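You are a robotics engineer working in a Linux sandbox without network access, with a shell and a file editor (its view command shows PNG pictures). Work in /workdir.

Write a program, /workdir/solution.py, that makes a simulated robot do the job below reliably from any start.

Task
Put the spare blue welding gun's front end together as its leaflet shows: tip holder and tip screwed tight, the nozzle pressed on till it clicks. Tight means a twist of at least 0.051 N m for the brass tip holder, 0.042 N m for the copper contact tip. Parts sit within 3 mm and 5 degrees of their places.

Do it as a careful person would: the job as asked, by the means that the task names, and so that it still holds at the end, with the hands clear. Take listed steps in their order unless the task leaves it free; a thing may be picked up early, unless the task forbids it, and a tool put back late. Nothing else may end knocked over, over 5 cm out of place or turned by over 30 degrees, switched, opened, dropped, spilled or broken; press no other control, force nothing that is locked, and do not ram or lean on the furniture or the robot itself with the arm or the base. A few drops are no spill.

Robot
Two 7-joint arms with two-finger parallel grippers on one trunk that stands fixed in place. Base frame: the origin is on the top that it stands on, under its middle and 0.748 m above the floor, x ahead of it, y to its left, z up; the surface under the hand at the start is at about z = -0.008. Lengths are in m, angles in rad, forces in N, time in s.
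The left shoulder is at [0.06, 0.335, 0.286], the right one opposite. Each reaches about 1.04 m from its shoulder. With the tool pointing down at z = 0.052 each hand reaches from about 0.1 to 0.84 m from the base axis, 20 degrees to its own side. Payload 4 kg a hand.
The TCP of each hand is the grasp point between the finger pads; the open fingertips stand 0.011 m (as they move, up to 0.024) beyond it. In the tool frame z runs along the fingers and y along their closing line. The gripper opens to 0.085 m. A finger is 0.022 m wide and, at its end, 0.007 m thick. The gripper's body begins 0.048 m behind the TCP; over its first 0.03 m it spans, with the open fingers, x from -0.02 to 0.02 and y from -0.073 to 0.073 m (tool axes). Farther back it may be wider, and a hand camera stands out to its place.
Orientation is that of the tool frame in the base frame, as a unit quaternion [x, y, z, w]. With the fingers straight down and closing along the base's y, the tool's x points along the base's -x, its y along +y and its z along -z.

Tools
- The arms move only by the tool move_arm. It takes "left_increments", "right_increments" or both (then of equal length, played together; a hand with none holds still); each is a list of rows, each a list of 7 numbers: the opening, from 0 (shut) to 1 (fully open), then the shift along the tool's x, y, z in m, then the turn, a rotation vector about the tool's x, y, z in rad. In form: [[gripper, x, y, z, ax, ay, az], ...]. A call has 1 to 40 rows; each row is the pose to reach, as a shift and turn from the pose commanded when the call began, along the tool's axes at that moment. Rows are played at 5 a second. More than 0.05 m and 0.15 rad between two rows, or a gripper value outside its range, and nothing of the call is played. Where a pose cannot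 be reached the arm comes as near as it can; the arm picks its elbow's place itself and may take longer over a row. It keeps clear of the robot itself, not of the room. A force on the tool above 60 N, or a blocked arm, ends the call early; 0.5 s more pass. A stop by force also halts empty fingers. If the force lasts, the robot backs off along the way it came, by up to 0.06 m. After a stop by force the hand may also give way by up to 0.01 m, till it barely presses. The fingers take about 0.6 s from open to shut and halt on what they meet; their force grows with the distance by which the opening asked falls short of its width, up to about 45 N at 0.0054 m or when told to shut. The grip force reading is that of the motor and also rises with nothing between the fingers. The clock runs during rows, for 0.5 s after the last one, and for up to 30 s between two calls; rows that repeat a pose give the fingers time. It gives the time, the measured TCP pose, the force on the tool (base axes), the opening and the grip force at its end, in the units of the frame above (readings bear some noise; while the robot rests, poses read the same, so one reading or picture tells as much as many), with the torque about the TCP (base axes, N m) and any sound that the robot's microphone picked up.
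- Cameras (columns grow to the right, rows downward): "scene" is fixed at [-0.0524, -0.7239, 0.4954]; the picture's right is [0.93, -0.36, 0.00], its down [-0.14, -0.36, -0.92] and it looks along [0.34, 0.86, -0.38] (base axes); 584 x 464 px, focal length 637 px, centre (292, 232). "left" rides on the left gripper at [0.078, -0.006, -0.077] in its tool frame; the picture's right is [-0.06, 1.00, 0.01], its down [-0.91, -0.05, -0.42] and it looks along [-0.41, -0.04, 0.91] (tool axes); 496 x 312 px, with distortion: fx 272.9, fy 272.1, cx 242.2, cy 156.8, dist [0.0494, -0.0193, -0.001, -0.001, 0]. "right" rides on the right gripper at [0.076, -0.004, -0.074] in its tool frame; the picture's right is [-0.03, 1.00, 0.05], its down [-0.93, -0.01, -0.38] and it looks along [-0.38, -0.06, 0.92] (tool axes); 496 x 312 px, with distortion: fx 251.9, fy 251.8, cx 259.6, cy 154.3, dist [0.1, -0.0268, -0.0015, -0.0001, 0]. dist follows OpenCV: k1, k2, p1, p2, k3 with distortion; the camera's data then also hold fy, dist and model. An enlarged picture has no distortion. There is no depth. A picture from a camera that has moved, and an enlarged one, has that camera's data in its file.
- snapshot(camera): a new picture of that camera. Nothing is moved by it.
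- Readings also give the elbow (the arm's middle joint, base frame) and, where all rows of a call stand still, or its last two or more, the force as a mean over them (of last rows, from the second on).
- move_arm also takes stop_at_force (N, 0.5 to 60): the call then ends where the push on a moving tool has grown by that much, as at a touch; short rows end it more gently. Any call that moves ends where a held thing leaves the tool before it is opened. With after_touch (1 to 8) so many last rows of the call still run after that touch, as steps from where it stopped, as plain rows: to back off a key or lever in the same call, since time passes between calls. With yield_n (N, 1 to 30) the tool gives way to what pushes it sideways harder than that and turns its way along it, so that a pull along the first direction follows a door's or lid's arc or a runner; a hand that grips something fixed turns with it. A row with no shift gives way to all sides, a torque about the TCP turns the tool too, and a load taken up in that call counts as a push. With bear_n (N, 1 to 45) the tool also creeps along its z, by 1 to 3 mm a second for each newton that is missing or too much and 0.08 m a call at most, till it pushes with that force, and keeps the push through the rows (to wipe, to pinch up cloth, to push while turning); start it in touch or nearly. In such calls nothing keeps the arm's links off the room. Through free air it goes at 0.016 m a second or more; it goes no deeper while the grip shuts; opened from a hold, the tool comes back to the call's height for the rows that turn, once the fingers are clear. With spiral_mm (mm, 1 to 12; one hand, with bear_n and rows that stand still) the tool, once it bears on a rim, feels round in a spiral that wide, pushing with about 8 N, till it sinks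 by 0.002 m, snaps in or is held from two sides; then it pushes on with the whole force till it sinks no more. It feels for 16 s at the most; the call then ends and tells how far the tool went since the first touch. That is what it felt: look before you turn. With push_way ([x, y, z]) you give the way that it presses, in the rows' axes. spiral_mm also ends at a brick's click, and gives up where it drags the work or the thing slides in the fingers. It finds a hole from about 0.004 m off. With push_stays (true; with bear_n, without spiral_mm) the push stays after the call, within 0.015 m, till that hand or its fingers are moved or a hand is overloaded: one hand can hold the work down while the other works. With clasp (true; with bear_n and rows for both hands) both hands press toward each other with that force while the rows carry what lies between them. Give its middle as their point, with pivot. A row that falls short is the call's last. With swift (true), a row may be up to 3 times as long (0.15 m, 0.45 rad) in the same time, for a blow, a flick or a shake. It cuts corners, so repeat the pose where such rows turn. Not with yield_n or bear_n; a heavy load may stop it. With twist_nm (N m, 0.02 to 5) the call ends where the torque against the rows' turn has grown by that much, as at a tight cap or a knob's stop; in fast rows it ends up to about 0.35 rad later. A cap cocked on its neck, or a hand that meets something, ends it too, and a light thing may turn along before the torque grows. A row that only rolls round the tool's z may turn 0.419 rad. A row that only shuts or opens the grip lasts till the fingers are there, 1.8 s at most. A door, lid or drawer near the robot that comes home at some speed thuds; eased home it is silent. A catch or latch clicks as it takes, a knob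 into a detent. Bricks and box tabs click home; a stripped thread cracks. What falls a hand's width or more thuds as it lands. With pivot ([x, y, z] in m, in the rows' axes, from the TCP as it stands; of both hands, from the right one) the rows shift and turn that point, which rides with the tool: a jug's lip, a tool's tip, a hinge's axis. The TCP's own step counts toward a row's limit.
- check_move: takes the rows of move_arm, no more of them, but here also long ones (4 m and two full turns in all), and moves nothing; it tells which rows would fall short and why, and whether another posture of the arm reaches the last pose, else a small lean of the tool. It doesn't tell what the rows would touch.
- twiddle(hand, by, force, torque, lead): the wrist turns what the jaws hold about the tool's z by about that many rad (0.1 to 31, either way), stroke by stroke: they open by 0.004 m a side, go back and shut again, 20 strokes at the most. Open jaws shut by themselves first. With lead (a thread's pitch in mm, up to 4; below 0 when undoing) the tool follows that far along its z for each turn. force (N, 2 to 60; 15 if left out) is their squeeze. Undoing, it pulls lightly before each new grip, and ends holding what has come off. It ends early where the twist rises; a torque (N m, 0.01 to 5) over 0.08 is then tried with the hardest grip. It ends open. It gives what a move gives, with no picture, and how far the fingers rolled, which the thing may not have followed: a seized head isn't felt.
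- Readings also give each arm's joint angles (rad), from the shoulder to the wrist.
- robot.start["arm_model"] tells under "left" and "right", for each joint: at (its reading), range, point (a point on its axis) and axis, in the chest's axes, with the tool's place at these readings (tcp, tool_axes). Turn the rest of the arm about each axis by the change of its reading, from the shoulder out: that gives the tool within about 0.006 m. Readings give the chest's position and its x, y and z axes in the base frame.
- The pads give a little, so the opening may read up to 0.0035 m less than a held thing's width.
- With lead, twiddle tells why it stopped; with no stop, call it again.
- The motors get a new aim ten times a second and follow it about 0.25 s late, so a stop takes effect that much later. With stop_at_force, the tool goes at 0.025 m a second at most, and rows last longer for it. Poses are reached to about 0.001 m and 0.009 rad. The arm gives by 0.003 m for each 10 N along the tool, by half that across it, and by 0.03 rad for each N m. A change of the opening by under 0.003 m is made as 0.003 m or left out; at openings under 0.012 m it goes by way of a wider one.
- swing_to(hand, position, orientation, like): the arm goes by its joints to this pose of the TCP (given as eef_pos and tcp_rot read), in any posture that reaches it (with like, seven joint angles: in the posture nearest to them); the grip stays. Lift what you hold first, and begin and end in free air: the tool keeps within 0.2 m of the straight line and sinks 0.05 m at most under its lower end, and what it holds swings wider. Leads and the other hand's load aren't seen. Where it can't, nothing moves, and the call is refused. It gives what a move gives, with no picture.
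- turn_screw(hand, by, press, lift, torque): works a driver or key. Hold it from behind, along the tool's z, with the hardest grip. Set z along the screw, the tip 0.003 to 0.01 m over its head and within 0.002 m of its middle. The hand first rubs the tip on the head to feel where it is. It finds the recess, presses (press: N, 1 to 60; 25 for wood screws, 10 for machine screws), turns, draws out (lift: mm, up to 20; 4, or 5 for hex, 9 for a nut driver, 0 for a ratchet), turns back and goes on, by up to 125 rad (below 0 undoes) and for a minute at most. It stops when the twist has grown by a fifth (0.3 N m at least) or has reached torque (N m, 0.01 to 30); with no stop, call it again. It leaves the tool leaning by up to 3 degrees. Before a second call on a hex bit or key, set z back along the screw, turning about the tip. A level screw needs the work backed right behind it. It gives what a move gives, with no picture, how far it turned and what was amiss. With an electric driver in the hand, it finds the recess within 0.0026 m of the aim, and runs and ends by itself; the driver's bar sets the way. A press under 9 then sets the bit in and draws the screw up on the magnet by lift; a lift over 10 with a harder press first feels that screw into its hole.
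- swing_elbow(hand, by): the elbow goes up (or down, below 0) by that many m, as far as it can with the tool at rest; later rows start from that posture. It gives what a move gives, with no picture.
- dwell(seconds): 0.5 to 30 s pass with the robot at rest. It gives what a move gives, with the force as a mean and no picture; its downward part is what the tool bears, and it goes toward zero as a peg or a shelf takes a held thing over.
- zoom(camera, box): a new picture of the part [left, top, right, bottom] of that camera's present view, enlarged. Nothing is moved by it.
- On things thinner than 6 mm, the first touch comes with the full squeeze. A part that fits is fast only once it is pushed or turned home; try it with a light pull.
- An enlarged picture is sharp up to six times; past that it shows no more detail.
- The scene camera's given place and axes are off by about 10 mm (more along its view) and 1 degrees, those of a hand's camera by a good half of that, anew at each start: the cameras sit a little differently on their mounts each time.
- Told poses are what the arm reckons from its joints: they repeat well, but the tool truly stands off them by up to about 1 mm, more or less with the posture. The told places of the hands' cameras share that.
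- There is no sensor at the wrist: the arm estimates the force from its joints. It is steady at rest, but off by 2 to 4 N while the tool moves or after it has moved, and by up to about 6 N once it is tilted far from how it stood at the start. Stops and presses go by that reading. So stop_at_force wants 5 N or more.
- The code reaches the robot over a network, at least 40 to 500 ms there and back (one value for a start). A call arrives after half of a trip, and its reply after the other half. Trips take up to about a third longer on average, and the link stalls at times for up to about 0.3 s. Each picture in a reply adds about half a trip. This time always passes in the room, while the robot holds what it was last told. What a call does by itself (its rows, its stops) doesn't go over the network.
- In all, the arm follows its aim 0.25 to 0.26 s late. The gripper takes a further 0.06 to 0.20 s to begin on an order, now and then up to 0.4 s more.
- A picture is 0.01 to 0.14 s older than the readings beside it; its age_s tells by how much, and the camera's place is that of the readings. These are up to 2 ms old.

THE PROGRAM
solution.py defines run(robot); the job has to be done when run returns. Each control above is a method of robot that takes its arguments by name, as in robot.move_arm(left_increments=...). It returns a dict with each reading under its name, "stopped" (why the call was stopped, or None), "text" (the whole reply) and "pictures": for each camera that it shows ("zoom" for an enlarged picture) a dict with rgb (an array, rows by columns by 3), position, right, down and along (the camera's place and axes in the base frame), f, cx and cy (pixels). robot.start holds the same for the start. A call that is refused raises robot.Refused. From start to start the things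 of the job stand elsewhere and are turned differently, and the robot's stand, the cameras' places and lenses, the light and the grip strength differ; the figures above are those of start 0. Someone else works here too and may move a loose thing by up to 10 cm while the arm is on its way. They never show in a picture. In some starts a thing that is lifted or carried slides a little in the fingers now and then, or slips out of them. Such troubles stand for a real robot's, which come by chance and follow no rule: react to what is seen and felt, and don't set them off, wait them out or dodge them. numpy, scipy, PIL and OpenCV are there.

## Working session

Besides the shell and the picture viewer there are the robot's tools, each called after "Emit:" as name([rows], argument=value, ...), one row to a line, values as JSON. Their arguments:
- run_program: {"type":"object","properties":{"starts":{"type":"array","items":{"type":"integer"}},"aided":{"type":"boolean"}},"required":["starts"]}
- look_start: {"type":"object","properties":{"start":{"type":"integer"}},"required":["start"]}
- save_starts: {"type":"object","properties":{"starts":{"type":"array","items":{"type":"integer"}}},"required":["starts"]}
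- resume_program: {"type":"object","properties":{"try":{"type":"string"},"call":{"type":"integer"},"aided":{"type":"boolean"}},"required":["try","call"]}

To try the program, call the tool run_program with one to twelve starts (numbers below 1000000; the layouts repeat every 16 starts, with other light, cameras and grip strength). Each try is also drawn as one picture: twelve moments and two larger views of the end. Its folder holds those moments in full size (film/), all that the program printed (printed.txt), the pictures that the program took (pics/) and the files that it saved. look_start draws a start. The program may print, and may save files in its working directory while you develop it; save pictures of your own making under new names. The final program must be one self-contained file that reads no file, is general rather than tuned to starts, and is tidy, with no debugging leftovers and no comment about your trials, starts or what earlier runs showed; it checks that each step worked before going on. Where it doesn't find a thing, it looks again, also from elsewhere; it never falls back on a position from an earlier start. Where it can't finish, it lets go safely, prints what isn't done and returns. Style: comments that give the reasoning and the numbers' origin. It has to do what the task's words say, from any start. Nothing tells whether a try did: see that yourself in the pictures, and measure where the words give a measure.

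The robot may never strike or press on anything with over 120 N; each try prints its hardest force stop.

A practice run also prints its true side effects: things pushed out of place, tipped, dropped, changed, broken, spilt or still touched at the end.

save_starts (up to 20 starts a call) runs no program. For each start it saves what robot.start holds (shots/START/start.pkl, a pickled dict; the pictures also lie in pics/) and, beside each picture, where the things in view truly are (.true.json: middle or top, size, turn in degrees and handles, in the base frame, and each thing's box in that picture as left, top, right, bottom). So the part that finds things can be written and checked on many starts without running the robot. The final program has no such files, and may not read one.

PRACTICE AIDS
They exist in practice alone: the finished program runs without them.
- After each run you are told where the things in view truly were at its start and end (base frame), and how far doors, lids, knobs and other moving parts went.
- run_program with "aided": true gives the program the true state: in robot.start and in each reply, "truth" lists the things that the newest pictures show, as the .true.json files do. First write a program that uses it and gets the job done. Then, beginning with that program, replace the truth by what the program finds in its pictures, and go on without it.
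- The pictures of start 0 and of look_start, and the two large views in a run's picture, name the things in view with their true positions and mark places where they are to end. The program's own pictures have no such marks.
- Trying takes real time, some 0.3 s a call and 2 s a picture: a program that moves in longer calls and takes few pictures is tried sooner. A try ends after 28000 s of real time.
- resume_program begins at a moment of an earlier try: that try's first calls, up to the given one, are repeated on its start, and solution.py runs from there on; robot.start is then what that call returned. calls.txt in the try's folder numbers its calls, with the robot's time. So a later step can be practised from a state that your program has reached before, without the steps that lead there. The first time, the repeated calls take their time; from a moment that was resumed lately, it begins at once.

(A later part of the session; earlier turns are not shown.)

```bash
cd /workdir && cat src/p3_hand.py src/p4_bench.py
```

```text
# ---------------------------------------------------------------- the hands
FULL_OPENING = 85 * MM


def fingertip(width):
    """How far the fingertips stand beyond the TCP: they swing on 57 mm links, 24 mm out at the most."""
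    return 24.2 * MM - 57.2 * MM + np.sqrt((57.2 * MM) ** 2 - (width / 2 - 5.75 * MM) ** 2)


def pad_outline(width):
    """The pads' straight edges that face the hand's camera, in the tool frame.

    The corners (mm from the inner face and from the fingertip) were measured in enlarged pictures:
    the grey flank's four sides, then the rubber's end and its far side.
    """
    flank = [(11.7, 1.53, -38.1), (11.44, 1.58, -3.8), (11.44, 6.64, -3.8), (11.7, 6.59, -38.1)]
    edges = [(flank[k - 1], flank[k], 24 if k % 2 else 12) for k in range(4)]
    edges += [((11.42, 0.02, -0.56), (-10.44, 0.02, -0.72), 16), ((-10.42, 0.02, -4), (-10.16, -0.03, -38.2), 24)]
    points = np.vstack([a + np.linspace(0.12, 0.88, n)[:, None] * np.subtract(b, a) for a, b, n in edges])
    points = points * MM + [0, width / 2, fingertip(width)]
    tangents = np.vstack([np.tile(unit(np.subtract(b, a)), (n, 1)) for a, b, n in edges])
    return np.vstack([points, points * [1, -1, 1]]), np.vstack([tangents, tangents * [1, -1, 1]])


def told_camera(picture):
    left, _, right = np.linalg.svd(np.c_[picture['right'], picture['down'], picture['along']])
    return np.array(picture['position']), left @ right


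class Link:
    """The robot and its latest readings."""

    def __init__(self, robot):
        self.robot, self.readings = robot, robot.start

    def call(self, control, **arguments):
        try:
            self.readings = getattr(self.robot, control)(**arguments)
        except self.robot.Refused as refusal:
            raise Trouble(f'{control} was refused: {refusal}') from None
        return self.readings


class Hand:
    """One arm with its gripper and camera."""

    def __init__(self, link, name):
        self.link, self.name = link, name
        start = link.robot.start
        model, chest = start['arm_model'][name], np.array(start['chest axes'])
        self.rest, self.limits = np.array(model['at']), np.array(model['range'])
        self.joint_points = start['chest position'] + np.array(model['point']) @ chest
        self.joint_axes = unit(np.array(model['axis']) @ chest)
        self.rest_pose = (start['chest position'] + np.array(model['tcp']) @ chest,
                          (np.array(model['tool_axes']) @ chest).T)
        self.shoulder = self.joint_points[1]
        self.opening, self.aim, self.load, self.grey = self.width, self.pose, None, np.ones(3)
        self.lens = start['pictures'].get(name) or link.robot.snapshot(camera=name)['pictures'][name]
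        position, rotation = self.pose
        eye, axes = told_camera(self.lens)
        self.told_mount = self.mount = ((eye - position) @ rotation, rotation.T @ axes)

    def reading(self, key):
        return np.array(self.link.readings[f'{self.name}_{key}'], float)

    @property
    def pose(self):
        return self.reading('eef_pos'), Rotation.from_quat(self.reading('tcp_rot')).as_matrix()

    @property
    def width(self):
        return float(self.reading('width'))

    # -- kinematics

    def forward(self, joints):
        """The TCP's pose at these joint angles, and each joint's point and axis."""
        rotation, shift, points, axes = np.eye(3), np.zeros(3), [], []
        turns = turn(self.joint_axes * (joints - self.rest)[:, None])
        for point, axis, joint_turn in zip(self.joint_points, self.joint_axes, turns):
            points.append(rotation @ point + shift)
            axes.append(rotation @ axis)
            shift = shift + rotation @ (point - joint_turn @ point)
            rotation = rotation @ joint_turn
        return rotation @ self.rest_pose[0] + shift, rotation @ self.rest_pose[1], np.array(points), np.array(axes)

    def posture(self, position, rotation, margin=0.08):
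        """Joint angles for a pose with the elbow straight up, or None where a joint nears its limit.

        Always taking this posture keeps the elbow off the bench, and makes the arm's own error,
        which changes with the posture, the same when it looks at a place and when it works there.
        """
        wrist = position - 0.31 * rotation[:, 2] - self.shoulder
        joints = np.array([azimuth_of(wrist) * self.joint_axes[0, 2], 0.4, 0, 1.7, 0, 1.0, 0])
        _, now, _, axes = self.forward(joints)
        joints[6] = np.arctan2(np.cross(now[:, 0], rotation[:, 0]) @ axes[6], now[:, 0] @ rotation[:, 0])
        for _ in range(30):
            place, now, points, axes = self.forward(joints)
            error = np.r_[position - place, 0.3 * turn_vector(rotation @ now.T)]
            if np.abs(error).max() < 0.2 * MM:
                joints = (joints + np.pi) % (2 * np.pi) - np.pi
                inside = (joints > self.limits[:, 0] + margin) & (joints < self.limits[:, 1] - margin)
                return joints if inside.all() else None
            rates = np.r_[np.cross(axes, place - points).T, 0.3 * axes.T]
            rates[:, 2] = 0
            step = rates.T @ np.linalg.solve(rates @ rates.T + 1e-4 * np.eye(6), error)
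            joints = joints + step / max(1, 2 * np.abs(step).max())
        return None

    def boxes(self, width, between=0.0):
        """The hand's bulk in the tool frame, one box a row: x and y limits, front z, and the room wished.

        From the fingertips back: pads, their backing, inner links, knuckles, outer links, palm, the
        gripper's base, the box opposite the camera, the camera and the wrist (mm, from pictures).
        Every box runs back to the wrist joint, so it also covers the way in along the fingers.
        between is the width that stays free between the pads as they close.
        """
        half, inner, (x, y, z) = width / 2 / MM, between / 2 / MM, self.mount[0] / MM
        fingers = [(-11, 11, *sorted((side * inner, side * (half + thick))), front, wish)
                   for thick, front, wish in ((7, 24.2, 3), (13, 18, 4)) for side in (-1, 1)]
        even = [(20, half + 22, -6, 8), (14, half + 32, -14, 10), (20, half + 42, -27, 12), (21, 73, -42, 12),
                (40, 40, -96, 15)]
        odd = [(-54, 0, -35, 35, -78, 15), (0, x + 24, y - 20, y + 20, z + 3, 15), (-50, 80, -50, 50, -130, 20)]
        return np.array(fingers + [(-a, a, -b, b, front, wish) for a, b, front, wish in even] + odd) * MM

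    # -- motion

    def rows_to(self, position, rotation, step, hold):
        here, axes = self.aim
        change = np.r_[(position - here) @ axes, turn_vector(axes.T @ rotation)]
        count = max(1, np.linalg.norm(change[:3]) / step, np.linalg.norm(change[3:]) / 0.13)
        count = min(int(np.ceil(count)), 40 - hold)
        grip = float(np.clip(self.opening / FULL_OPENING, 0, 1))
        return [[grip, *(change * min(k / count, 1)).tolist()] for k in range(1, count + hold + 1)]

    def move(self, position=None, rotation=None, opening=None, step=25 * MM, hold=1, **options):
        """Go in a straight line. Rows count from the commanded pose, so that is what is kept track of."""
        position = self.aim[0] if position is None else np.array(position, float)
        rotation = self.aim[1] if rotation is None else rotation
        if opening is not None:
            self.opening = opening
        rows = self.rows_to(position, rotation, step, hold)
        reply = self.link.call('move_arm', **{f'{self.name}_increments': rows}, **options)
        strayed = np.linalg.norm(self.pose[0] - position) > 5 * MM
        self.aim = self.pose if reply['stopped'] or strayed or 'bear_n' in options else (position, rotation)
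        self.check_load()
        return reply

    def swing(self, position, rotation):
        joints = self.posture(position, rotation, margin=0.0)
        reply = self.link.call('swing_to', hand=self.name, position=[float(v) for v in position], like=joints.tolist(),
                               orientation=Rotation.from_matrix(rotation).as_quat().tolist())
        self.aim = self.pose if reply['stopped'] else (np.array(position, float), rotation)
        self.check_load()
        return reply

    def check_load(self):
        if self.load and self.width < self.opening + 1.2 * MM:
            self.load = None
            raise Lost('it slipped out of the fingers', self.pose[0])

    # -- camera

    def camera_at(self, position, rotation):
        return position + rotation @ self.mount[0], rotation @ self.mount[1]

    def stand_off(self, target, rotation, distance, row=-0.2):
        """The TCP position from which the camera sees target, a little off its axis, away from the fingers."""
        eye, axes = self.camera_at(np.zeros(3), rotation)
        return target - eye - distance * axes @ unit(np.array([0, row, 1.0]))

    def look(self, target, reach):
        """A picture that shows at least reach (m) all round target, as far as the lens allows."""
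        eye, axes = self.camera_at(*self.pose)
        seen, size = (target - eye) @ axes, np.array(self.lens['rgb'].shape[1::-1], float)
        half = size / 2 * np.clip(2 * reach * self.lens['f'] / seen[2] / size[1], 1 / 6, 1)
        middle = np.array([self.lens['cx'], self.lens['cy']]) + self.lens['f'] * seen[:2] / seen[2]
        middle = np.clip(middle, half, size - half)
        box = [*(middle - half).tolist(), *(middle + half).tolist()]
        picture = self.link.robot.zoom(camera=self.name, box=box)['pictures']['zoom']
        eye, axes = told_camera(picture)
        rotation = axes @ self.told_mount[1].T
        return View(picture, *self.camera_at(eye - rotation @ self.told_mount[0], rotation), self.grey)

    def calibrate(self):
        """Find the camera's true seat, and its colour cast, from its view of the grey finger pads.

        The told seat is off by a centimetre or two, but the parts have under a millimetre of play.
        Tells whether the pads' outline was found.
        """
        views = {}
        for width, reach in ((20 * MM, 30 * MM), (50 * MM, 34 * MM), (FULL_OPENING, 50 * MM)):
            self.move(opening=width, hold=5)
            views[self.look(self.pose[0] + self.pose[1] @ [0.005, 0, 0.005], reach)] = self.width
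        mount, support = fit_mount(views, self.told_mount)
        if support > 0.7:
            view, width = next(iter(views.items()))
            self.mount = view.position, view.rotation = mount
            flanks = grid([11 * MM], np.array([-1, 1]) * (width / 2 + 4 * MM), np.arange(-8, 18) * MM)
            self.grey = np.median(sample(view.rgb.astype(np.float32), view.project(flanks[view.shows(flanks)])), 0)
        return support > 0.7


def fit_mount(views, told):
    """The camera's pose in the tool frame that lays the pads' outline on these views (view: opening)."""
    eye, axes = told
    for shifts, blur in ((grid(span(30, 1.5), span(24, 1), span(48, 2)), 2.5),
                         (grid(span(5, 0.5), span(1, 0.25), span(10, 0.5)), 1.0)):
        eyes, total = eye + shifts * MM, 0
        for view, width in views.items():
            view.position, view.rotation = eye, axes
            points, tangents = (a[::4] for a in pad_outline(width))
            uv = view.project(points + (eye - eyes)[:, None])
            total = total + view.agreement(uv, view.normals(points, tangents), blur).mean(1)
        eye = eyes[total.argmax()]
    for view in views:
        view.position = eye

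    def outline_of(x, view):
        points, tangents = (a @ turn(x[3:]).T for a in pad_outline(views[view]))
        return points + x[:3], tangents, lambda d: points + x[:3] + d[:3] + np.cross(d[3:], points)

    x, support = fit_edges(outline_of, views, [5 * MM] * 3 + [0.03] * 3, FINE)
    return ((eye - x[:3]) @ turn(x[3:]), turn(x[3:]).T @ axes), support


# ---------------------------------------------------------------- the bench

def balls(points, radius):
    """Obstacles are kept as rows of x, y, z and a radius."""
    return np.c_[points, np.broadcast_to(radius, len(points))]


def rod(start, end, radius):
    count = int(np.linalg.norm(np.subtract(end, start)) / (0.4 * radius)) + 2
    return balls(np.linspace(start, end, count), radius)


def skin(solid, pose):
    """Points all over a turned body, 3 mm apart or less."""
    heights = np.arange(solid.outer[0, 1], solid.height, 3 * MM)
    rims = np.vstack([solid.outer, solid.bore, np.c_[solid.radius_at(heights), heights]])
    points = rims[:, None, :1] * heading(np.arange(24) * np.pi / 12) + rims[:, None, 1:] * UP
    return pose.foot + points.reshape(-1, 3) @ frame_round(pose.axis).T


@dataclass(frozen=True)
class Slab:
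    """A flat block on the bench: the middle of its top, its turn and its half sides."""
    top: np.ndarray
    azimuth: float
    half: np.ndarray

    def outside(self, points):
        """How far points lie beyond its sides, seen from above; below zero over it."""
        return (np.abs((points - self.top) @ turn(UP * self.azimuth))[..., :2] - self.half).max(-1)

    def rim(self, count=100):
        corners = np.array([(1, 1, 0), (-1, 1, 0), (-1, -1, 0), (1, -1, 0), (1, 1, 0)]) * [*self.half, 0]
        corners = self.top + corners @ turn(UP * self.azimuth).T
        points = np.linspace(corners[:-1], corners[1:], count, endpoint=False)
        return points.reshape(-1, 3), np.tile(unit(np.diff(corners, axis=0)), (count, 1))

    def fitted(self, views):
        """The slab shifted onto the edges in these views, and the share of its rim that lies on edges."""
        def outline_of(x, view):
            points, tangents = Slab(self.top + x[:3], self.azimuth + x[3], self.half).rim()
            return points, tangents, lambda d: points + d[:3] + np.cross(UP * d[3], points - self.top)

        x, support = fit_edges(outline_of, views, [2 * MM, 2 * MM, 0.5 * MM, 0.01], np.array([2.5, 2, 1.5, 1.5]) * MM)
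        return Slab(self.top + x[:3] * [1, 1, 0], self.azimuth + x[3], self.half), support

    def surface(self):
        inner = grid(span(self.half[0] - 5 * MM, 9 * MM), span(self.half[1] - 5 * MM, 9 * MM), [0])
        return np.vstack([self.rim()[0], self.top + inner @ turn(UP * self.azimuth).T])


class Bench:
    """What has been seen: the gun, the board, the loose parts and whatever else stands about."""

    def __init__(self, neck, scale, handle):
        self.neck, self.scale = neck, scale
        self.level = neck.foot[2] - FLANGE_HEIGHT * scale
        self.stack = NECK.scaled(scale)
        self.loose = [part.scaled(scale) for part in KIT]
        self.places, self.board = {}, None
        self.mistaken = {part: [] for part in self.loose}    # places of things that only look like a part
        self.clutter, self.seen = np.zeros((0, 3)), np.zeros((0, 3))
        self.backward = unit((handle - neck.foot) * [1, 1, 0])
        # The search for the parts starts from the bench in front of the gun.
        self.middle = (neck.foot - 0.1 * self.backward) * [1, 1, 0] + UP * self.level

        def at(back, down):
            return neck.foot + (self.backward * back - UP * down) * scale * MM

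        # Swan neck, handle and clamp (mm back from the flange and down), and the plate that they stand on.
        self.gun = np.vstack([rod(at(0, 8), at(2, 17), 8 * MM), rod(at(2, 17), at(12, 29), 8 * MM),
                              rod(at(12, 29), at(50, 48), 8 * MM), rod(at(60, 53), at(142, 92), 22 * MM)])
        self.plate = Slab(at(67, 0) + UP * (PLATE_HEIGHT - FLANGE_HEIGHT) * scale, azimuth_of(self.backward),
                          np.array([88, 35]) * scale * MM)

    def floor_under(self, points, margin=0.0):
        """The height of whatever is there to stand on, with the slabs taken wider by margin."""
        floor = np.full(np.shape(points)[:-1], self.level)
        for slab in filter(None, (self.plate, self.board)):
            floor = np.where(slab.outside(points) < margin, slab.top[2], floor)
        return floor

    def taken(self, point):
        """Whether a known part stands or lies at this point."""
        return any(np.linalg.norm((pose.at(height) - point)[:2]) < part.solid.radius
                   for part, pose in self.places.items() for height in np.linspace(0.2, 0.8, 4) * part.solid.height)

    def take_in(self, views):
        """Replace what is known of the clutter wherever all these views reach."""
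        spots = grid(np.arange(-0.1, 1, 0.02), span(1, 0.02), [self.level])
        self.seen = np.unique(np.vstack([self.seen, spots[in_all(views, spots, 4)]]), axis=0)
        self.clutter = np.vstack([self.clutter[~in_all(views, self.clutter, 30)], edge_cloud(views, self.level)])

    def strays(self):
        """The clutter's points that none of the known things accounts for."""
        # Heights scatter by 2 mm, and twice that on shadows and wood grain; the board's pegs are 4 mm high.
        floor = np.maximum(self.floor_under(self.clutter, 8 * MM), self.level + 2 * MM)
        points = self.clutter[self.clutter[:, 2] > floor + 3 * MM]
        known = [skin(self.stack, self.neck)] + [skin(part.solid, pose) for part, pose in self.places.items()]
        points = points[cKDTree(np.vstack(known) * [1, 1, 0.5]).query(points * [1, 1, 0.5])[0] > 7 * MM]
        gaps = np.linalg.norm(points[:, None] - self.gun[:, :3], axis=2) - self.gun[:, 3]
        return points[gaps.min(1, initial=1) > 6 * MM]

    def unseen(self):
        """Posts as tall as a leaflet, where the bench ahead of the robot hasn't been looked at."""
        posts = grid(np.arange(0.2, 0.85, 0.06), span(0.9, 0.06), [0])
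        if not len(self.seen):
            return np.zeros((0, 4))
        gap = cKDTree(self.seen * [1, 1, 0]).query(posts)[0]
        posts = posts[(gap > 0.06) & (gap < 0.2)]
        return balls(np.vstack([posts + UP * (self.level + z) for z in (0.04, 0.11, 0.18, 0.25)]), 0.04)

    def obstacles(self, without=None):
        """Everything in the way but one part; the stack on the neck is left out with without=NECK."""
        things = [skin(part.solid, pose) for part, pose in self.places.items() if part is not without]
        things += [slab.surface() for slab in filter(None, (self.plate, self.board))]
        if without is not NECK:
            things.append(skin(self.stack, self.neck))
        # The cameras see less of the bench's width the higher up, so tall things count as wider.
        strays = self.strays()
        radius = 1 * MM + 0.12 * np.maximum(strays[:, 2] - self.level - 0.05, 0)
        return np.vstack([balls(np.vstack(things), 0.3 * MM), self.gun, balls(strays, radius), self.unseen()])


def bulk(hand, width, load=None):
    """The hand's boxes, and one more round the part that it holds."""
    if load is None:
        return hand.boxes(width)
    held = skin(load[0].solid, load[1])
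    low, high = held.min(0), held.max(0)
    return np.vstack([hand.boxes(width), [low[0], high[0], low[1], high[1], high[2], 5 * MM]])


class Space:
    """Tells how much room a hand has among obstacles."""
    HAND_LENGTH = 0.37

    def __init__(self, obstacles, level):
        self.points, self.radii, self.level = obstacles[:, :3].astype(np.float32), obstacles[:, 3], level

    def room(self, boxes, position, rotation, margin=0.0):
        """The tightest gap of any box less the margin, as a share of the room wished for that box."""
        x, y, z = rotation.T.astype(np.float32) @ (self.points - position.astype(np.float32)).T
        reach = self.radii + margin + 20 * MM
        near = (z < boxes[:, 4].max() + reach) & (np.abs(y) < 0.085 + reach) & (np.abs(x - 0.02) < 0.085 + reach)
        near &= z > -self.HAND_LENGTH - reach
        x, y, z = x[near], y[near], z[near]
        x0, x1, y0, y1, front, wish = boxes.T[..., None]
        beyond = np.maximum([np.maximum(x0 - x, x - x1), np.maximum(y0 - y, y - y1), z - front], 0)
        gaps = (np.sqrt((beyond ** 2).sum(0)) - self.radii[near]).min(1, initial=1, keepdims=True)
        a, b, c = rotation[2]
        lowest = np.minimum(a * x0, a * x1) + np.minimum(b * y0, b * y1) + np.minimum(c * front, -c * self.HAND_LENGTH)
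        return float(((np.minimum(gaps, position[2] + lowest - self.level) - margin) / wish).min())

    def clears_forearm(self, hand, joints):
        elbow, _, wrist = hand.forward(joints)[2][3:6]
        tall = self.points[:, 2] + self.radii > min(elbow[2], wrist[2]) - 0.07
        offsets, along = self.points[tall] - wrist, elbow - wrist
        offsets = offsets - np.clip(offsets @ along / (along @ along), 0, 1)[:, None] * along
        return bool((np.linalg.norm(offsets, axis=1) - self.radii[tall] > 0.06).all())


class Arms:
    """Both hands. One works at a time, while the other waits out at its side."""
    HIGH = 0.36    # TCP height that clears the leaflets, the tallest things here (under 0.29 m)

    def __init__(self, robot):
        link = Link(robot)
        self.hands = [Hand(link, 'left'), Hand(link, 'right')]
        self.bench, self.at_work = None, list(self.hands)

    def other(self, hand):
        return self.hands[hand is self.hands[0]]

    @staticmethod
    def waiting_pose(hand):
        side = np.sign(hand.shoulder[1])
        return hand.shoulder * [1, 1, 0] + 0.38 * heading(side * 1.1) + UP * 0.42, tool_frame(side * 1.1)

    def space(self, hand, without=None):
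        """The bench with the robot itself: this arm's base, the waiting arm, and the post and its clamp."""
        own, other = hand.shoulder, self.other(hand).shoulder
        fixed = [rod(own * [1, 1, 0], own, 0.068), rod(other * [1, 1, 0], other + UP * 0.4, 0.068),
                 rod([0, 0, 0], [0, 0, 0.05], 0.058), rod([0, 0, 0.08], [0.05, 0, 0.08], 0.036),
                 rod([0, 0, 0.1], [-0.1, 0, 0.7], 0.03)]
        return Space(np.vstack([self.bench.obstacles(without), *fixed]), self.bench.level)

    def withdraw(self, hand):
        self.travel(hand, *self.waiting_pose(hand), alone=False)
        self.at_work = [other for other in self.at_work if other is not hand]

    def travel(self, hand, position, rotation, opening=None, alone=True):
        """Up, across and down to a pose, no higher than the things in between call for."""
        if alone:
            if self.other(hand) in self.at_work:
                self.withdraw(self.other(hand))
            self.at_work = [hand]
        if opening is not None:
            hand.move(opening=opening, hold=3)
        up, over = self.route(hand, position, rotation)
        if np.linalg.norm(up - hand.aim[0]) > 2 * MM:
            hand.move(up, hold=0)
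        hand.swing(over, rotation)
        if np.linalg.norm(hand.pose[0] - over) > 10 * MM:
            raise Trouble('the arm was stopped on its way')
        if np.linalg.norm(position - over) > 0.1 * MM:
            hand.move(position)
        if np.linalg.norm(hand.pose[0] - position) > 5 * MM:
            raise Trouble('the arm fell short of its goal')

    def route(self, hand, position, rotation):
        ends = (hand.aim, (position, rotation))
        if hand.posture(position, rotation, 0.0) is None:
            raise Trouble('the place is out of reach')
        if self.bench is None:
            return ends[0][0], position
        space, boxes = self.space(hand), bulk(hand, max(hand.opening, hand.width), hand.load)
        options = []
        for height in np.arange(min(ends[0][0][2], position[2]), 0.45, 0.03):
            (up, first, leaving), (over, last, arriving) = (self.way_up(hand, space, boxes, *end, height) for end in ends)
            if first is None or last is None:
                continue
            across = 1.0
            for joints in np.linspace(first, last, int(np.abs(last - first).max() / 0.06) + 2):
                place, axes = hand.forward(joints)[:2]
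                # Room to spare for a part that slides in the fingers, and more in mid swing.
                spare = 10 * MM + 0.12 * min(np.linalg.norm(place - up), np.linalg.norm(place - over), 0.2)
                across = min(across, space.room(boxes, place, axes, spare))
            options.append((min(across, 0) + min(leaving, 0) + min(arriving, 0), height, up, over))
            if across > 0:
                break
        if not options:
            raise Trouble('the arm finds no way there')
        return max(options, key=lambda option: option[:2])[2:]

    @staticmethod
    def way_up(hand, space, boxes, position, rotation, height):
        """The roomier way from a pose to that height, straight up or back along the fingers."""
        rise, best = max(height - position[2], 0), (position, None, -np.inf)
        for top in (position - rotation[:, 2] * rise / max(-rotation[2, 2], 0.6), position + UP * rise):
            top[2] = position[2] + rise
            joints = hand.posture(top, rotation, 0.0)
            if joints is not None:
                room = min(space.room(boxes, place, rotation) for place in np.linspace(top, position, int(rise / 0.02) + 1))
                if min(room, 1) >= best[2]:
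                    best = top, joints, min(room, 1)
        return best
```

```bash
cd /workdir && cat src/p5_gun.py src/p6_survey.py src/p7_grasp.py
```

```text
# ---------------------------------------------------------------- finding the gun

def blue_patches(view):
    """Middle and direction of each blue patch that is about as large as the gun's handle (110 x 35 mm)."""
    blue = view.tints[..., 2] + view.tints[..., 1] / 2 < -0.35
    # The clamp's strap cuts the handle in two, so pieces up to 30 mm apart count as one.
    gap = int(30 * MM * view.f / view.position[2]) | 1
    labels, count = ndimage.label(cv2.dilate(blue.astype(np.uint8), np.ones((gap, gap), np.uint8)))
    for label in range(1, count + 1):
        points = view.on_level(np.argwhere(blue & (labels == label))[:, ::-1], 0.05)
        if len(points) > 60:
            spreads, directions = np.linalg.eigh(np.cov(points.T))
            if 12 * MM < np.sqrt(spreads[2]) < 60 * MM and 5 * MM < np.sqrt(spreads[1]) < 25 * MM:
                yield points.mean(0), directions[:, 2]


def look_down(arms, spot, reach, azimuth=0.0, spread=60 * MM):
    """Four views of a spot from high up: first the one from over it, where the hand stays, and three from round it."""
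    shifts = np.vstack([spread * heading(0.4 + np.arange(3) * 2 * np.pi / 3), np.zeros(3)])
    hands = sorted(arms.hands, key=lambda hand: abs(hand.shoulder[1] - spot[1]) - 0.4 * (hand in arms.at_work))
    for pitch, hand in product((0, 0.25, -0.25, 0.45), hands):
        rotation = turn([0, pitch, 0]) @ tool_frame(azimuth)
        middle = hand.stand_off(spot, rotation, arms.HIGH + 0.08 - spot[2], row=-0.25) * [1, 1, 0] + UP * arms.HIGH
        # With the wrist right over the shoulder, a small step would whip the whole arm round.
        aside = np.linalg.norm((middle - 0.31 * rotation[:, 2] - hand.shoulder)[:2]) > spread + 0.12
        if aside and all(hand.posture(middle + shift, rotation, 0.2) is not None for shift in shifts):
            arms.travel(hand, middle + shifts[0], rotation)
            views = []
            for shift in shifts:
                hand.move(middle + shift, opening=FULL_OPENING, step=40 * MM, hold=2)
                views.insert(0, hand.look(spot, reach))
            return views
    return []


def neck_beside(arms, handle, direction):
    """Look for the brass neck off either end of a blue patch.

    Gives its rough pose, the kit's rough size, the handle's place and the views, or None.
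    """
    views = look_down(arms, handle + UP * 0.05, 0.12, (azimuth_of(direction) % np.pi) - np.pi / 2, 80 * MM)
    if not views:
        return None
    handle, direction = min(blue_patches(views[0]), key=lambda patch: np.linalg.norm(patch[0] - handle),
                            default=(handle, direction))
    places = grid(np.r_[-150:-55:2.5, 57.5:151:2.5], span(35, 2.5), [95, 105, 115, 125]) * MM
    feet = handle * [1, 1, 0] + places @ turn(UP * azimuth_of(direction)).T
    scores = np.mean([outline_scores(NECK, view, feet, UP, 1.2 * MM) for view in views], 0)
    found = []
    for index in peaks(feet, scores, 10 * MM, 6):
        for size in (0.93, 1.0, 1.07):
            near = feet[index] + UP * NECK.height / 2 + grid(span(3, 0.75), span(3, 0.75), span(10, 2)) * MM
            found.append((*best_pose(NECK.scaled(size), views, near, [UP], 0.5 * MM), size))
    pose, score, size = max(found, key=lambda entry: entry[1])
    note('neck rough', pose.foot, score, size)
    return (pose, size, handle, views) if score > 0.25 else None


def find_gun(arms):
    """Calibrate both cameras, then try the blue things in view. The leaflet with its prints stands farthest."""
    uncalibrated, tried = list(arms.hands), []
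    for ahead, aside, azimuth in ((0.36, 0.25, 0.0), (0.30, 0.42, 0.4), (0.48, 0.2, -0.3)):
        patches = []
        for hand in arms.hands:
            side = np.sign(hand.shoulder[1])
            arms.travel(hand, np.array([ahead, side * aside, 0.38]), tool_frame(side * azimuth, 0.08), alone=False)
            if hand in uncalibrated and hand.calibrate():
                uncalibrated.remove(hand)
            patches += blue_patches(hand.look(hand.pose[0] * [1, 1, 0], 1.0))
        arms.at_work = list(arms.hands)
        if uncalibrated:
            continue
        tried.clear()
        for handle, direction in sorted(patches, key=lambda patch: np.hypot(patch[0][0], 0.4 * patch[0][1])):
            if all(np.linalg.norm(handle - other) > 0.04 for other in tried):
                tried.append(handle)
                found = neck_beside(arms, handle, direction)
                if found:
                    return found
    raise Trouble('the cameras did not find the finger pads' if uncalibrated else 'the blue gun was not found')


def measure_gun(arms):
    """Find the gun and measure its neck from close by. Gives the bench and the hand best placed to work there."""
    neck, size, handle, overview = find_gun(arms)
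    arms.bench = rough = Bench(neck, size, handle)
    rough.take_in(overview)
    # The arms are at their most nimble about 0.47 m from the shoulder, half way through their reach.
    hand = min(arms.hands, key=lambda hand: max(abs(np.linalg.norm((place - hand.shoulder)[:2]) - 0.47)
                                                for place in (neck.foot, rough.middle)))
    rotation, views = tool_frame(azimuth_of(neck.foot - hand.shoulder)), []
    arms.travel(hand, neck.at(0.1), rotation)
    for shift in ((0, 50, 0), (0, -50, 0), (45, 0, 0)):
        hand.move(neck.at(0.1) + rotation @ shift * MM, opening=FULL_OPENING, hold=2)
        views.append(hand.look(neck.at(20 * MM), 30 * MM))
    near = neck.at(NECK.height / 2) + grid(span(4, 0.8), span(4, 0.8), span(12, 1)) * MM
    neck, _, size = max(((*best_pose(NECK.scaled(size), views, near, [UP], 0.4 * MM), size)
                         for size in 1 + span(0.12, 0.02)), key=lambda entry: entry[1])
    neck, factor, support = fit_solid(NECK.scaled(size), views, neck, size=0.03)
    note('neck', neck.foot, size * factor, support)
    if support < 0.5:
        raise Trouble("the gun's neck could not be measured")
    arms.bench = Bench(neck, size * factor, handle)
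    arms.bench.take_in(overview)
    return arms.bench, hand

# ---------------------------------------------------------------- surveying the bench

def edge_cloud(views, level):
    """Points in space on the edges that all views agree on, found by trying level after level."""
    def texture(view):
        image = np.log(view.rgb.astype(np.float32) + 20)
        return cv2.GaussianBlur(image, (0, 0), 1.0) - cv2.GaussianBlur(image, (0, 0), 3.0)

    first, textures = views[0], [texture(view) for view in views]
    gx, gy = first.slopes
    strength = np.sqrt((gx * gx + gy * gy).sum(2))
    ridge = (strength >= cv2.dilate(strength, np.ones((1, 3)))) | (strength >= cv2.dilate(strength, np.ones((3, 1))))
    # A faint edge near a strong one, such as a thing's shadow, would be given that one's height.
    edge = ridge & (strength > 6) & (strength > 0.7 * cv2.dilate(strength, np.ones((5, 5))))
    edge &= strength > 0.35 * cv2.dilate(strength, np.ones((21, 21)))
    # Even steps in 1 / distance are even steps in the picture: about a third of a pixel.
    heights = first.position[2] - 1 / np.linspace(*1 / (first.position[2] - level - np.array([-0.012, 0.22])), 240)
    corners = (grid([0, 1], [0, 1]) * first.size).astype(np.float32)
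    energy = cv2.blur(np.abs(textures[0]).sum(2), (7, 7))[edge]
    misfits = []
    for height in heights:
        total = 0
        for view, other in zip(views[1:], textures[1:]):
            warp = cv2.getPerspectiveTransform(view.project(first.on_level(corners, height)).astype(np.float32), corners)
            total = total + cv2.absdiff(cv2.warpPerspective(other, warp, tuple(first.size)), textures[0])
        misfits.append(cv2.blur(cv2.transform(total, np.ones((1, 3))), (7, 7))[edge] / (energy * (len(views) - 1)))
    misfits = np.array(misfits)
    best, least = misfits.argmin(0), misfits.min(0)
    rival = np.where(np.abs(np.arange(len(heights))[:, None] - best) > 8, misfits, np.inf).min(0)
    sure = (least < 0.6) & (least < 0.65 * rival)
    points = first.on_level(np.argwhere(edge)[sure, ::-1], heights[best[sure]])
    points = points[points[:, 2] > level + 4 * MM]
    # Chance matches come alone; a true edge has company.
    points = points[cKDTree(points).query_ball_point(points, 4 * MM, return_length=True) >= 5]
    cell = np.where(points[:, 2:] > level + 0.07, 12 * MM, 3 * MM)
    return points[np.unique(np.round(points / cell) * cell, axis=0, return_index=True)[1]]


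def find_board(views, bench):
    """The square board that the picture's edges suit best, and the share of its rim that is on edges."""
    height, half = bench.level + BOARD_HEIGHT * bench.scale, np.full(2, BOARD_SIDE * bench.scale / 2)
    middle = views[0].on_level(views[0].size / 2, height)
    step, options = half[0] / 50, []
    steps = span(0.21, step)
    for azimuth in np.radians(np.arange(0, 90, 1.5)):
        frame = turn(UP * azimuth)
        places = (middle + grid(steps, steps, [0]) @ frame.T).reshape(len(steps), len(steps), 3)
        along = views[0].agreement(views[0].project(places), views[0].normals(middle, frame[:, 0]), 1.5)
        sides = [np.roll(cv2.blur(np.maximum(sign * along, 0), size), shift, axis)
                 for sign, size, axis in ((1, (1, 101), 1), (-1, (101, 1), 0)) for shift in (-50, 50)]
        # Roots, so that four faint sides beat two glaring ones.
        score = np.sqrt(np.maximum(sides, 0)).mean(0)[50:-50, 50:-50]
        options.append((score.max(), Slab(places[50:-50, 50:-50].reshape(-1, 3)[score.argmax()], azimuth, half)))
    return max(options, key=lambda option: option[0])[1].fitted(views)


def lying_axes(solid, azimuths):
    """The axes of a solid on its side: it tips till its middle is lowest."""
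    rise = min(span(0.25, 0.005), key=solid.middle_height)
    return heading(azimuths) * np.sqrt(1 - rise ** 2) + UP * rise


def busy_pixels(view):
    """Every other pixel that has edges of several directions round it; bare wood and straight rims have none."""
    field = view.edge_field(0.5)
    strength = np.linalg.norm(field, axis=2, keepdims=True)
    blur = 7 * MM * view.pixels_per_metre(view.on_level(view.size / 2, 0))
    near = cv2.GaussianBlur(np.dstack([strength, field]) * strength, (0, 0), blur)
    uv = grid(np.arange(8, view.size[0] - 8, 2), np.arange(8, view.size[1] - 8, 2))
    return uv[sample(near[..., 0] - np.hypot(near[..., 1], near[..., 2]), uv) > 0.015]


def likeness(part, view):
    """For each pixel: 1 within the part's range of colours, falling to 0 outside it. Glare may hide any colour."""
    tints = view.tints - [np.median(view.tints[..., 0]), 0, 0]
    low, high = np.array(part.colour).T
    excess = np.maximum(np.maximum(low - tints, tints - high), 0) / [0.2, 0.07, 0.08]
    return np.maximum(np.exp(-(excess ** 2).sum(2) / 2), 0.8 * (view.rgb.max(2) > 215)).astype(np.float32)


def sightings(part, views, bench):
    """Poses in which these views may show the part, standing or lying, each with a score from 0 to 1."""
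    solid, first, found = part.solid, views[0], []
    colours = [likeness(part, view) for view in views]
    uv = busy_pixels(first)
    uv = uv[sample(cv2.blur(colours[0], (21, 21)), uv) > 0.1]
    floors = bench.level + np.array([0, PLATE_HEIGHT, BOARD_HEIGHT]) * bench.scale
    lying = lying_axes(solid, np.radians(np.arange(0, 180 if part.reversible else 360, 12)))
    for axes, sunk, swivel in ((UP[None], part.sunk, 0), (lying, 0, 0.14)) if len(uv) else ():
        heights = floors + solid.middle_height(axes[0, 2]) - sunk
        middles, scores = first.on_level(uv, heights.mean()), []
        for axis in axes:
            feet = middles - axis * solid.height / 2
            walls = feet[:, None] + solid.wall(Pose(np.zeros(3), axis))[::5]
            scores.append(outline_scores(solid, first, feet, axis, 0.9 * MM)
                          * sample(colours[0], first.project(walls)).mean(1))
        scores = np.array(scores)
        # One view can't tell on which floor a thing is, nor a flat ring from a tall one; all four can.
        for index in peaks(middles, scores.max(0), 6 * MM, 12):
            near = np.vstack([first.on_level(uv[index] + grid(span(3, 0.75), span(3, 0.75)), z) for z in heights])
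            turned = turn(UP * span(swivel, 0.07)[:, None]) @ axes[scores[:, index].argmax()]
            pose, score = best_pose(solid, views, near, turned, 0.4 * MM)
            shares = [sample(colour, view.project(solid.wall(pose))) for view, colour in zip(views, colours)]
            found.append((score * float(np.mean(shares)), pose))
    return sorted(found, key=lambda sighting: -sighting[0])


def refine(solid, views, pose, shifts, tilt):
    """Search round a pose, coarsely and then finely. Gives the best pose and its score.

    A body on a flat floor either stands or lies, so another slant has to fit clearly better to be believed.
    """
    upright = pose.axis[2] > 0.7

    def resting(axis, reach, step):
        return [UP] if upright else lying_axes(solid, azimuth_of(axis) + span(reach, step / 2))

    options = []
    for axes_round, merit in ((resting, 1.15), (axes_near, 1.0))[:2 if tilt else 1]:
        rough, _ = best_pose(solid, views, pose.at(solid.height / 2) + shifts, axes_round(pose.axis, tilt, 0.15), 0.6 * MM)
        near = rough.at(solid.height / 2) + grid(span(1.2, 0.4), span(1.2, 0.4), span(2.4, 0.6)) * MM
        fine, score = best_pose(solid, views, near, axes_round(rough.axis, 0.1, 0.05), 0.2 * MM)
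        options.append((merit * score, fine, score))
    return max(options, key=lambda option: option[0])[1:]


def scan(arms, spot, azimuth=0.0, afresh=False):
    """Look down on a spot and enter the clutter, the board and the missing parts there on the bench.

    afresh: something has moved, so what was known of the parts in view no longer counts.
    """
    bench = arms.bench
    views = look_down(arms, spot * [1, 1, 0] + UP * bench.level, 0.135, azimuth)
    if not views:
        return
    bench.take_in(views)
    if bench.board is None or afresh:
        board, support = find_board(views, bench)
        bench.board = board if support > 0.6 and in_all(views[:1], board.rim()[0], 0).mean() > 0.8 else bench.board
    if afresh:
        bench.places = {part: pose for part, pose in bench.places.items() if not in_all(views, pose.foot, 25)}
    # The spring has no colour of its own and passes for any ring, so it gets what the others leave.
    for part in sorted(bench.loose, key=lambda part: part.name == 'spring'):
        if part not in bench.places:
            confirm(part, views, arms.at_work[0], bench)


def confirm(part, views, hand, bench):
    """Enlarge the likeliest sightings of a part in turn, and enter the first that bears the closer look."""
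    solid, tried = part.solid, list(bench.mistaken[part])
    for score, pose in sightings(part, views, bench):
        middle = pose.at(solid.height / 2)
        if score < 0.13 or len(tried) >= len(bench.mistaken[part]) + 3:
            return
        if bench.taken(middle) or any(np.linalg.norm(middle - other) < 8 * MM for other in tried):
            continue
        tried.append(middle)
        close = hand.look(middle, 30 * MM + solid.height / 3)
        along = frame_round(unit(middle - close.position))
        shifts = grid(span(2, 1), span(2, 1), span(6, 2)) * MM @ along.T
        pose, _ = refine(solid, [close, close, *views[1:]], pose, shifts, 0.45)
        outline = outline_scores(solid, close, pose.foot[None], pose.axis, 0.3 * MM)[0]
        colour = sample(likeness(part, close), close.project(solid.wall(pose))).mean()
        note('confirm', part.name, score, outline, colour, pose.at(solid.height / 2), pose.axis, truth_gap(part, pose))
        if outline > 0.33 and colour > 0.35:
            bench.places[part] = pose
            return


# ---------------------------------------------------------------- choosing a grip
# The fingers always close along a level line. A part that is held by its sides then has its axis in
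# the tool's x-z plane, and some lean of the tool sets it upright, whether it stood or lay before.

CLEARANCE = 4 * MM     # between each open pad and the part
LIFT = 22 * MM         # straight up, this frees the nozzle from its 16 mm peg and the tip from its hole
STAND_BACK = 50 * MM   # from the grip, along the fingers, for the last look at a part


@dataclass(frozen=True)
class Grasp:
    hand: Hand
    position: np.ndarray
    rotation: np.ndarray
    axis: np.ndarray   # of the part, toward the end that is to be on top
    width: float       # of the part between the pads
    opening: float
    direct: bool       # whether the part can go onto the neck in this grip

    def hover(self, part, pose):
        """The TCP's place with the fingertips well short of the part."""
        nearest = ((skin(part.solid, pose) - self.position) @ self.rotation[:, 2]).min()
        return self.position - self.rotation[:, 2] * (STAND_BACK + max(10 * MM - nearest, 0))


def pad_reach(held):
    """The height, on a held part, of the pads' lowest corner."""
    return ((grid([-11, 11], [0], [-13, 24.2]) * MM - held.foot) @ held.axis).min()


def release_height(part, held):
    """Where on the neck a part is let go. Pads that reach beyond a ring stop short of the one below."""
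    return part.seat + part.proud + max(1.5 * MM - pad_reach(held), 0)


def upright_lean(axis):
    """The lean of the tool that sets this axis (in the tool frame) upright."""
    return np.arctan2(axis[0], -axis[2])


def holds(part, axis, by_ends):
    """Poses of a part with this axis between the pads, each with a cost that is near 0 for a firm, central hold."""
    if by_ends:
        contacts = heading(np.arange(40) * np.pi / 20) @ frame_round(axis).T * (part.solid.radius - 1 * MM)
        length = np.pi * part.solid.radius
    else:
        length = part.flank[1] - part.flank[0]
        contacts = np.linspace(-length / 2, length / 2, 40)[:, None] * axis
    middles = grid(span(12, 2), [0], np.arange(6, 34, 1.0)) * MM
    x, _, z = np.moveaxis(middles[:, None] + contacts, 2, 0)
    # A contact counts from 1 mm inside the pad's border, and fully from 4 mm.
    inside = np.minimum(11 * MM - np.abs(x), 24 * MM - z)
    gripped = np.clip((inside - 1 * MM) / (3 * MM), 0, 1).mean(1) * length
    costs = 4 * MM / np.clip(gripped, 1 * MM, 18 * MM) + 15 * np.abs(middles[:, 0]) - 2 * middles[:, 2]
    options = [(cost, Pose(middle - axis * np.mean(part.flank), axis))
               for cost, middle in zip(costs[gripped > 3.5 * MM], middles[gripped > 3.5 * MM])]
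    return [option for option in options if by_ends or pad_reach(option[1]) >= part.keep]


def strain(hand, space, positions, rotation):
    """A cost for working at these places that grows toward the joints' limits; infinite out of reach."""
    postures = [hand.posture(position, rotation) for position in positions]
    if any(joints is None or not space.clears_forearm(hand, joints) for joints in postures):
        return np.inf
    postures = np.array(postures)
    spare = np.minimum(postures - hand.limits[:, 0], hand.limits[:, 1] - postures).min()
    # With the wrist straight, its first and last joints line up and a small move needs a large turn of both.
    spare = min(spare, np.abs(postures[:, 5]).min())
    return 2 * max(0.3 - spare, 0) + 0.04 * np.abs(postures[0, [4, 6]]).sum() + 0.2 * np.ptp(postures, axis=0).max()


def viewing_place(bench, rotation, boxes):
    """The TCP's place from which the camera sees the stack on the neck past the fingers and what they hold."""
    stack = bench.stack
    depth = boxes[:, 4].max() + abs(rotation[2, 2]) * stack.height / 2 + stack.radius + 20 * MM
    return bench.neck.at(stack.height / 2) - rotation @ [(5 + 20 * max(rotation[2, 0], 0)) * MM, 0, depth]


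def plan_mounting(arms, hand, part, held):
    """The cost and the tool's azimuth of the best way to put a part, held like that, on the neck."""
    bench, lean, best = arms.bench, upright_lean(held.axis), (np.inf, None)
    space, boxes = arms.space(hand, without=NECK), bulk(hand, 2 * part.solid.radius, (part, held))
    for azimuth in np.arange(24) * np.pi / 12 if abs(lean) < 1.9 else ():
        rotation = tool_frame(azimuth, lean)
        places = [bench.neck.at(height) - rotation @ held.foot
                  for height in (release_height(part, held), bench.stack.height + 15 * MM)]
        places.append(viewing_place(bench, rotation, boxes))
        room = min(space.room(hand.boxes(2 * (part.solid.radius + CLEARANCE)), place, rotation) for place in places)
        cost = 0.25 * abs(lean) + max(1 - room, 0)
        if room > 0.3 and cost < best[0]:
            best = min(best, (cost + strain(hand, space, places, rotation), azimuth), key=lambda option: option[0])
    return best


def plan_grasp(arms, part, pose, hands, settled=None):
    """The best grasp of a part, or None. Of the hands, the first is preferred; so is the rotation settled on before."""
    solid, options, mountings = part.solid, [], {}
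    spaces = {hand: arms.space(hand, without=part) for hand in hands}
    ways_up = [pose, Pose(pose.at(solid.height), -pose.axis)][:1 + (part.reversible and pose.axis[2] < 0.7)]
    azimuths = azimuth_of(pose.axis) + np.arange(24) * np.pi / 12
    for azimuth, lean, way in product(azimuths, np.radians([0, 8, -8, 18, -18, 30, -28, 45, 55]), ways_up):
        rotation = tool_frame(azimuth, lean)
        axis = way.axis @ rotation
        by_ends = part.reversible and abs(axis[1]) > 0.96
        skew = np.hypot(axis[0], axis[2]) if by_ends else abs(axis[1])
        grips = holds(part, axis, by_ends) if skew < 0.3 else []
        if not grips:
            continue
        opening = 2 * solid.radius * np.hypot(axis[0], axis[2]) + solid.height * abs(axis[1]) + 2 * CLEARANCE
        firmest = min(grips, key=lambda grip: grip[0])[1]
        for rank, hand in enumerate(hands):
            key = hand, round(upright_lean(axis) / 0.1)
            if not by_ends and key not in mountings:
                mountings[key] = plan_mounting(arms, hand, part, firmest)[0]
            # A grip that doesn't serve at the neck means setting the part down and taking it again.
            mounting = 1.5 if by_ends else min(mountings[key], 1.5)
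            grasp = Grasp(hand, way.foot - rotation @ firmest.foot, rotation, way.axis,
                          solid.height if by_ends else 2 * solid.radius_at(np.mean(part.flank)), opening, mounting < 1.5)
            base = strain(hand, spaces[hand], [grasp.position, grasp.hover(part, pose)], rotation)
            base += mounting + 0.15 * rank + 0.25 * abs(lean) + 2 * skew
            if settled is not None and (rank or np.linalg.norm(turn_vector(settled.T @ rotation)) > 0.13):
                base += 0.25
            if base < np.inf:
                options += [(base + cost, grasp, way.foot - rotation @ held.foot) for cost, held in grips]
    least, best = np.inf, None
    for cost, grasp, position in sorted(options, key=lambda option: option[0]):
        if cost >= least:
            break
        space, boxes = spaces[grasp.hand], grasp.hand.boxes(grasp.opening, grasp.width)
        room = space.room(boxes, position, grasp.rotation)
        if room > 0.3:
            room = min(room, space.room(boxes, position + UP * LIFT, grasp.rotation))
            cost += 2.5 * max(1 - room, 0) ** 2
        if room > 0.3 and cost < least:
            least, best = cost, replace(grasp, position=position)
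            noted = room
    if best: note('grasp', part.name, best.hand.name, 'cost', least, 'room', noted, 'az', azimuth_of(best.rotation[:, 0]), 'lean', np.arcsin(best.rotation[2, 0]), 'mid', (pose.at(solid.height / 2) - best.position) @ best.rotation * 1e3, best.direct)
    return best


def free_places(arms, hand, rotation):
    """Poses of the TCP, best first, that set the held part on bare bench at the slant that it has at this rotation."""
    bench, (part, held) = arms.bench, hand.load
    space = arms.space(hand)
    gaps = np.array([(np.linalg.norm(space.points[:, :2] - spot[:2], axis=1) - space.radii).min() for spot in bench.seen])
    merits = np.minimum(gaps, 0.07) - 0.1 * np.linalg.norm(bench.seen - bench.middle, axis=1)
    for index, swivel in product(peaks(bench.seen, merits, 0.05, 6), np.radians([0, 45, -45, 90, -90, 135, -135, 180])):
        turned = turn(UP * swivel) @ rotation
        middle = bench.seen[index] + UP * part.solid.middle_height((turned @ held.axis)[2])
        position = middle - turned @ held.at(part.solid.height / 2)
        if gaps[index] > 0.03 and strain(hand, space, [position, position + UP * 0.06], turned) < 0.4:
            yield position, turned
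```

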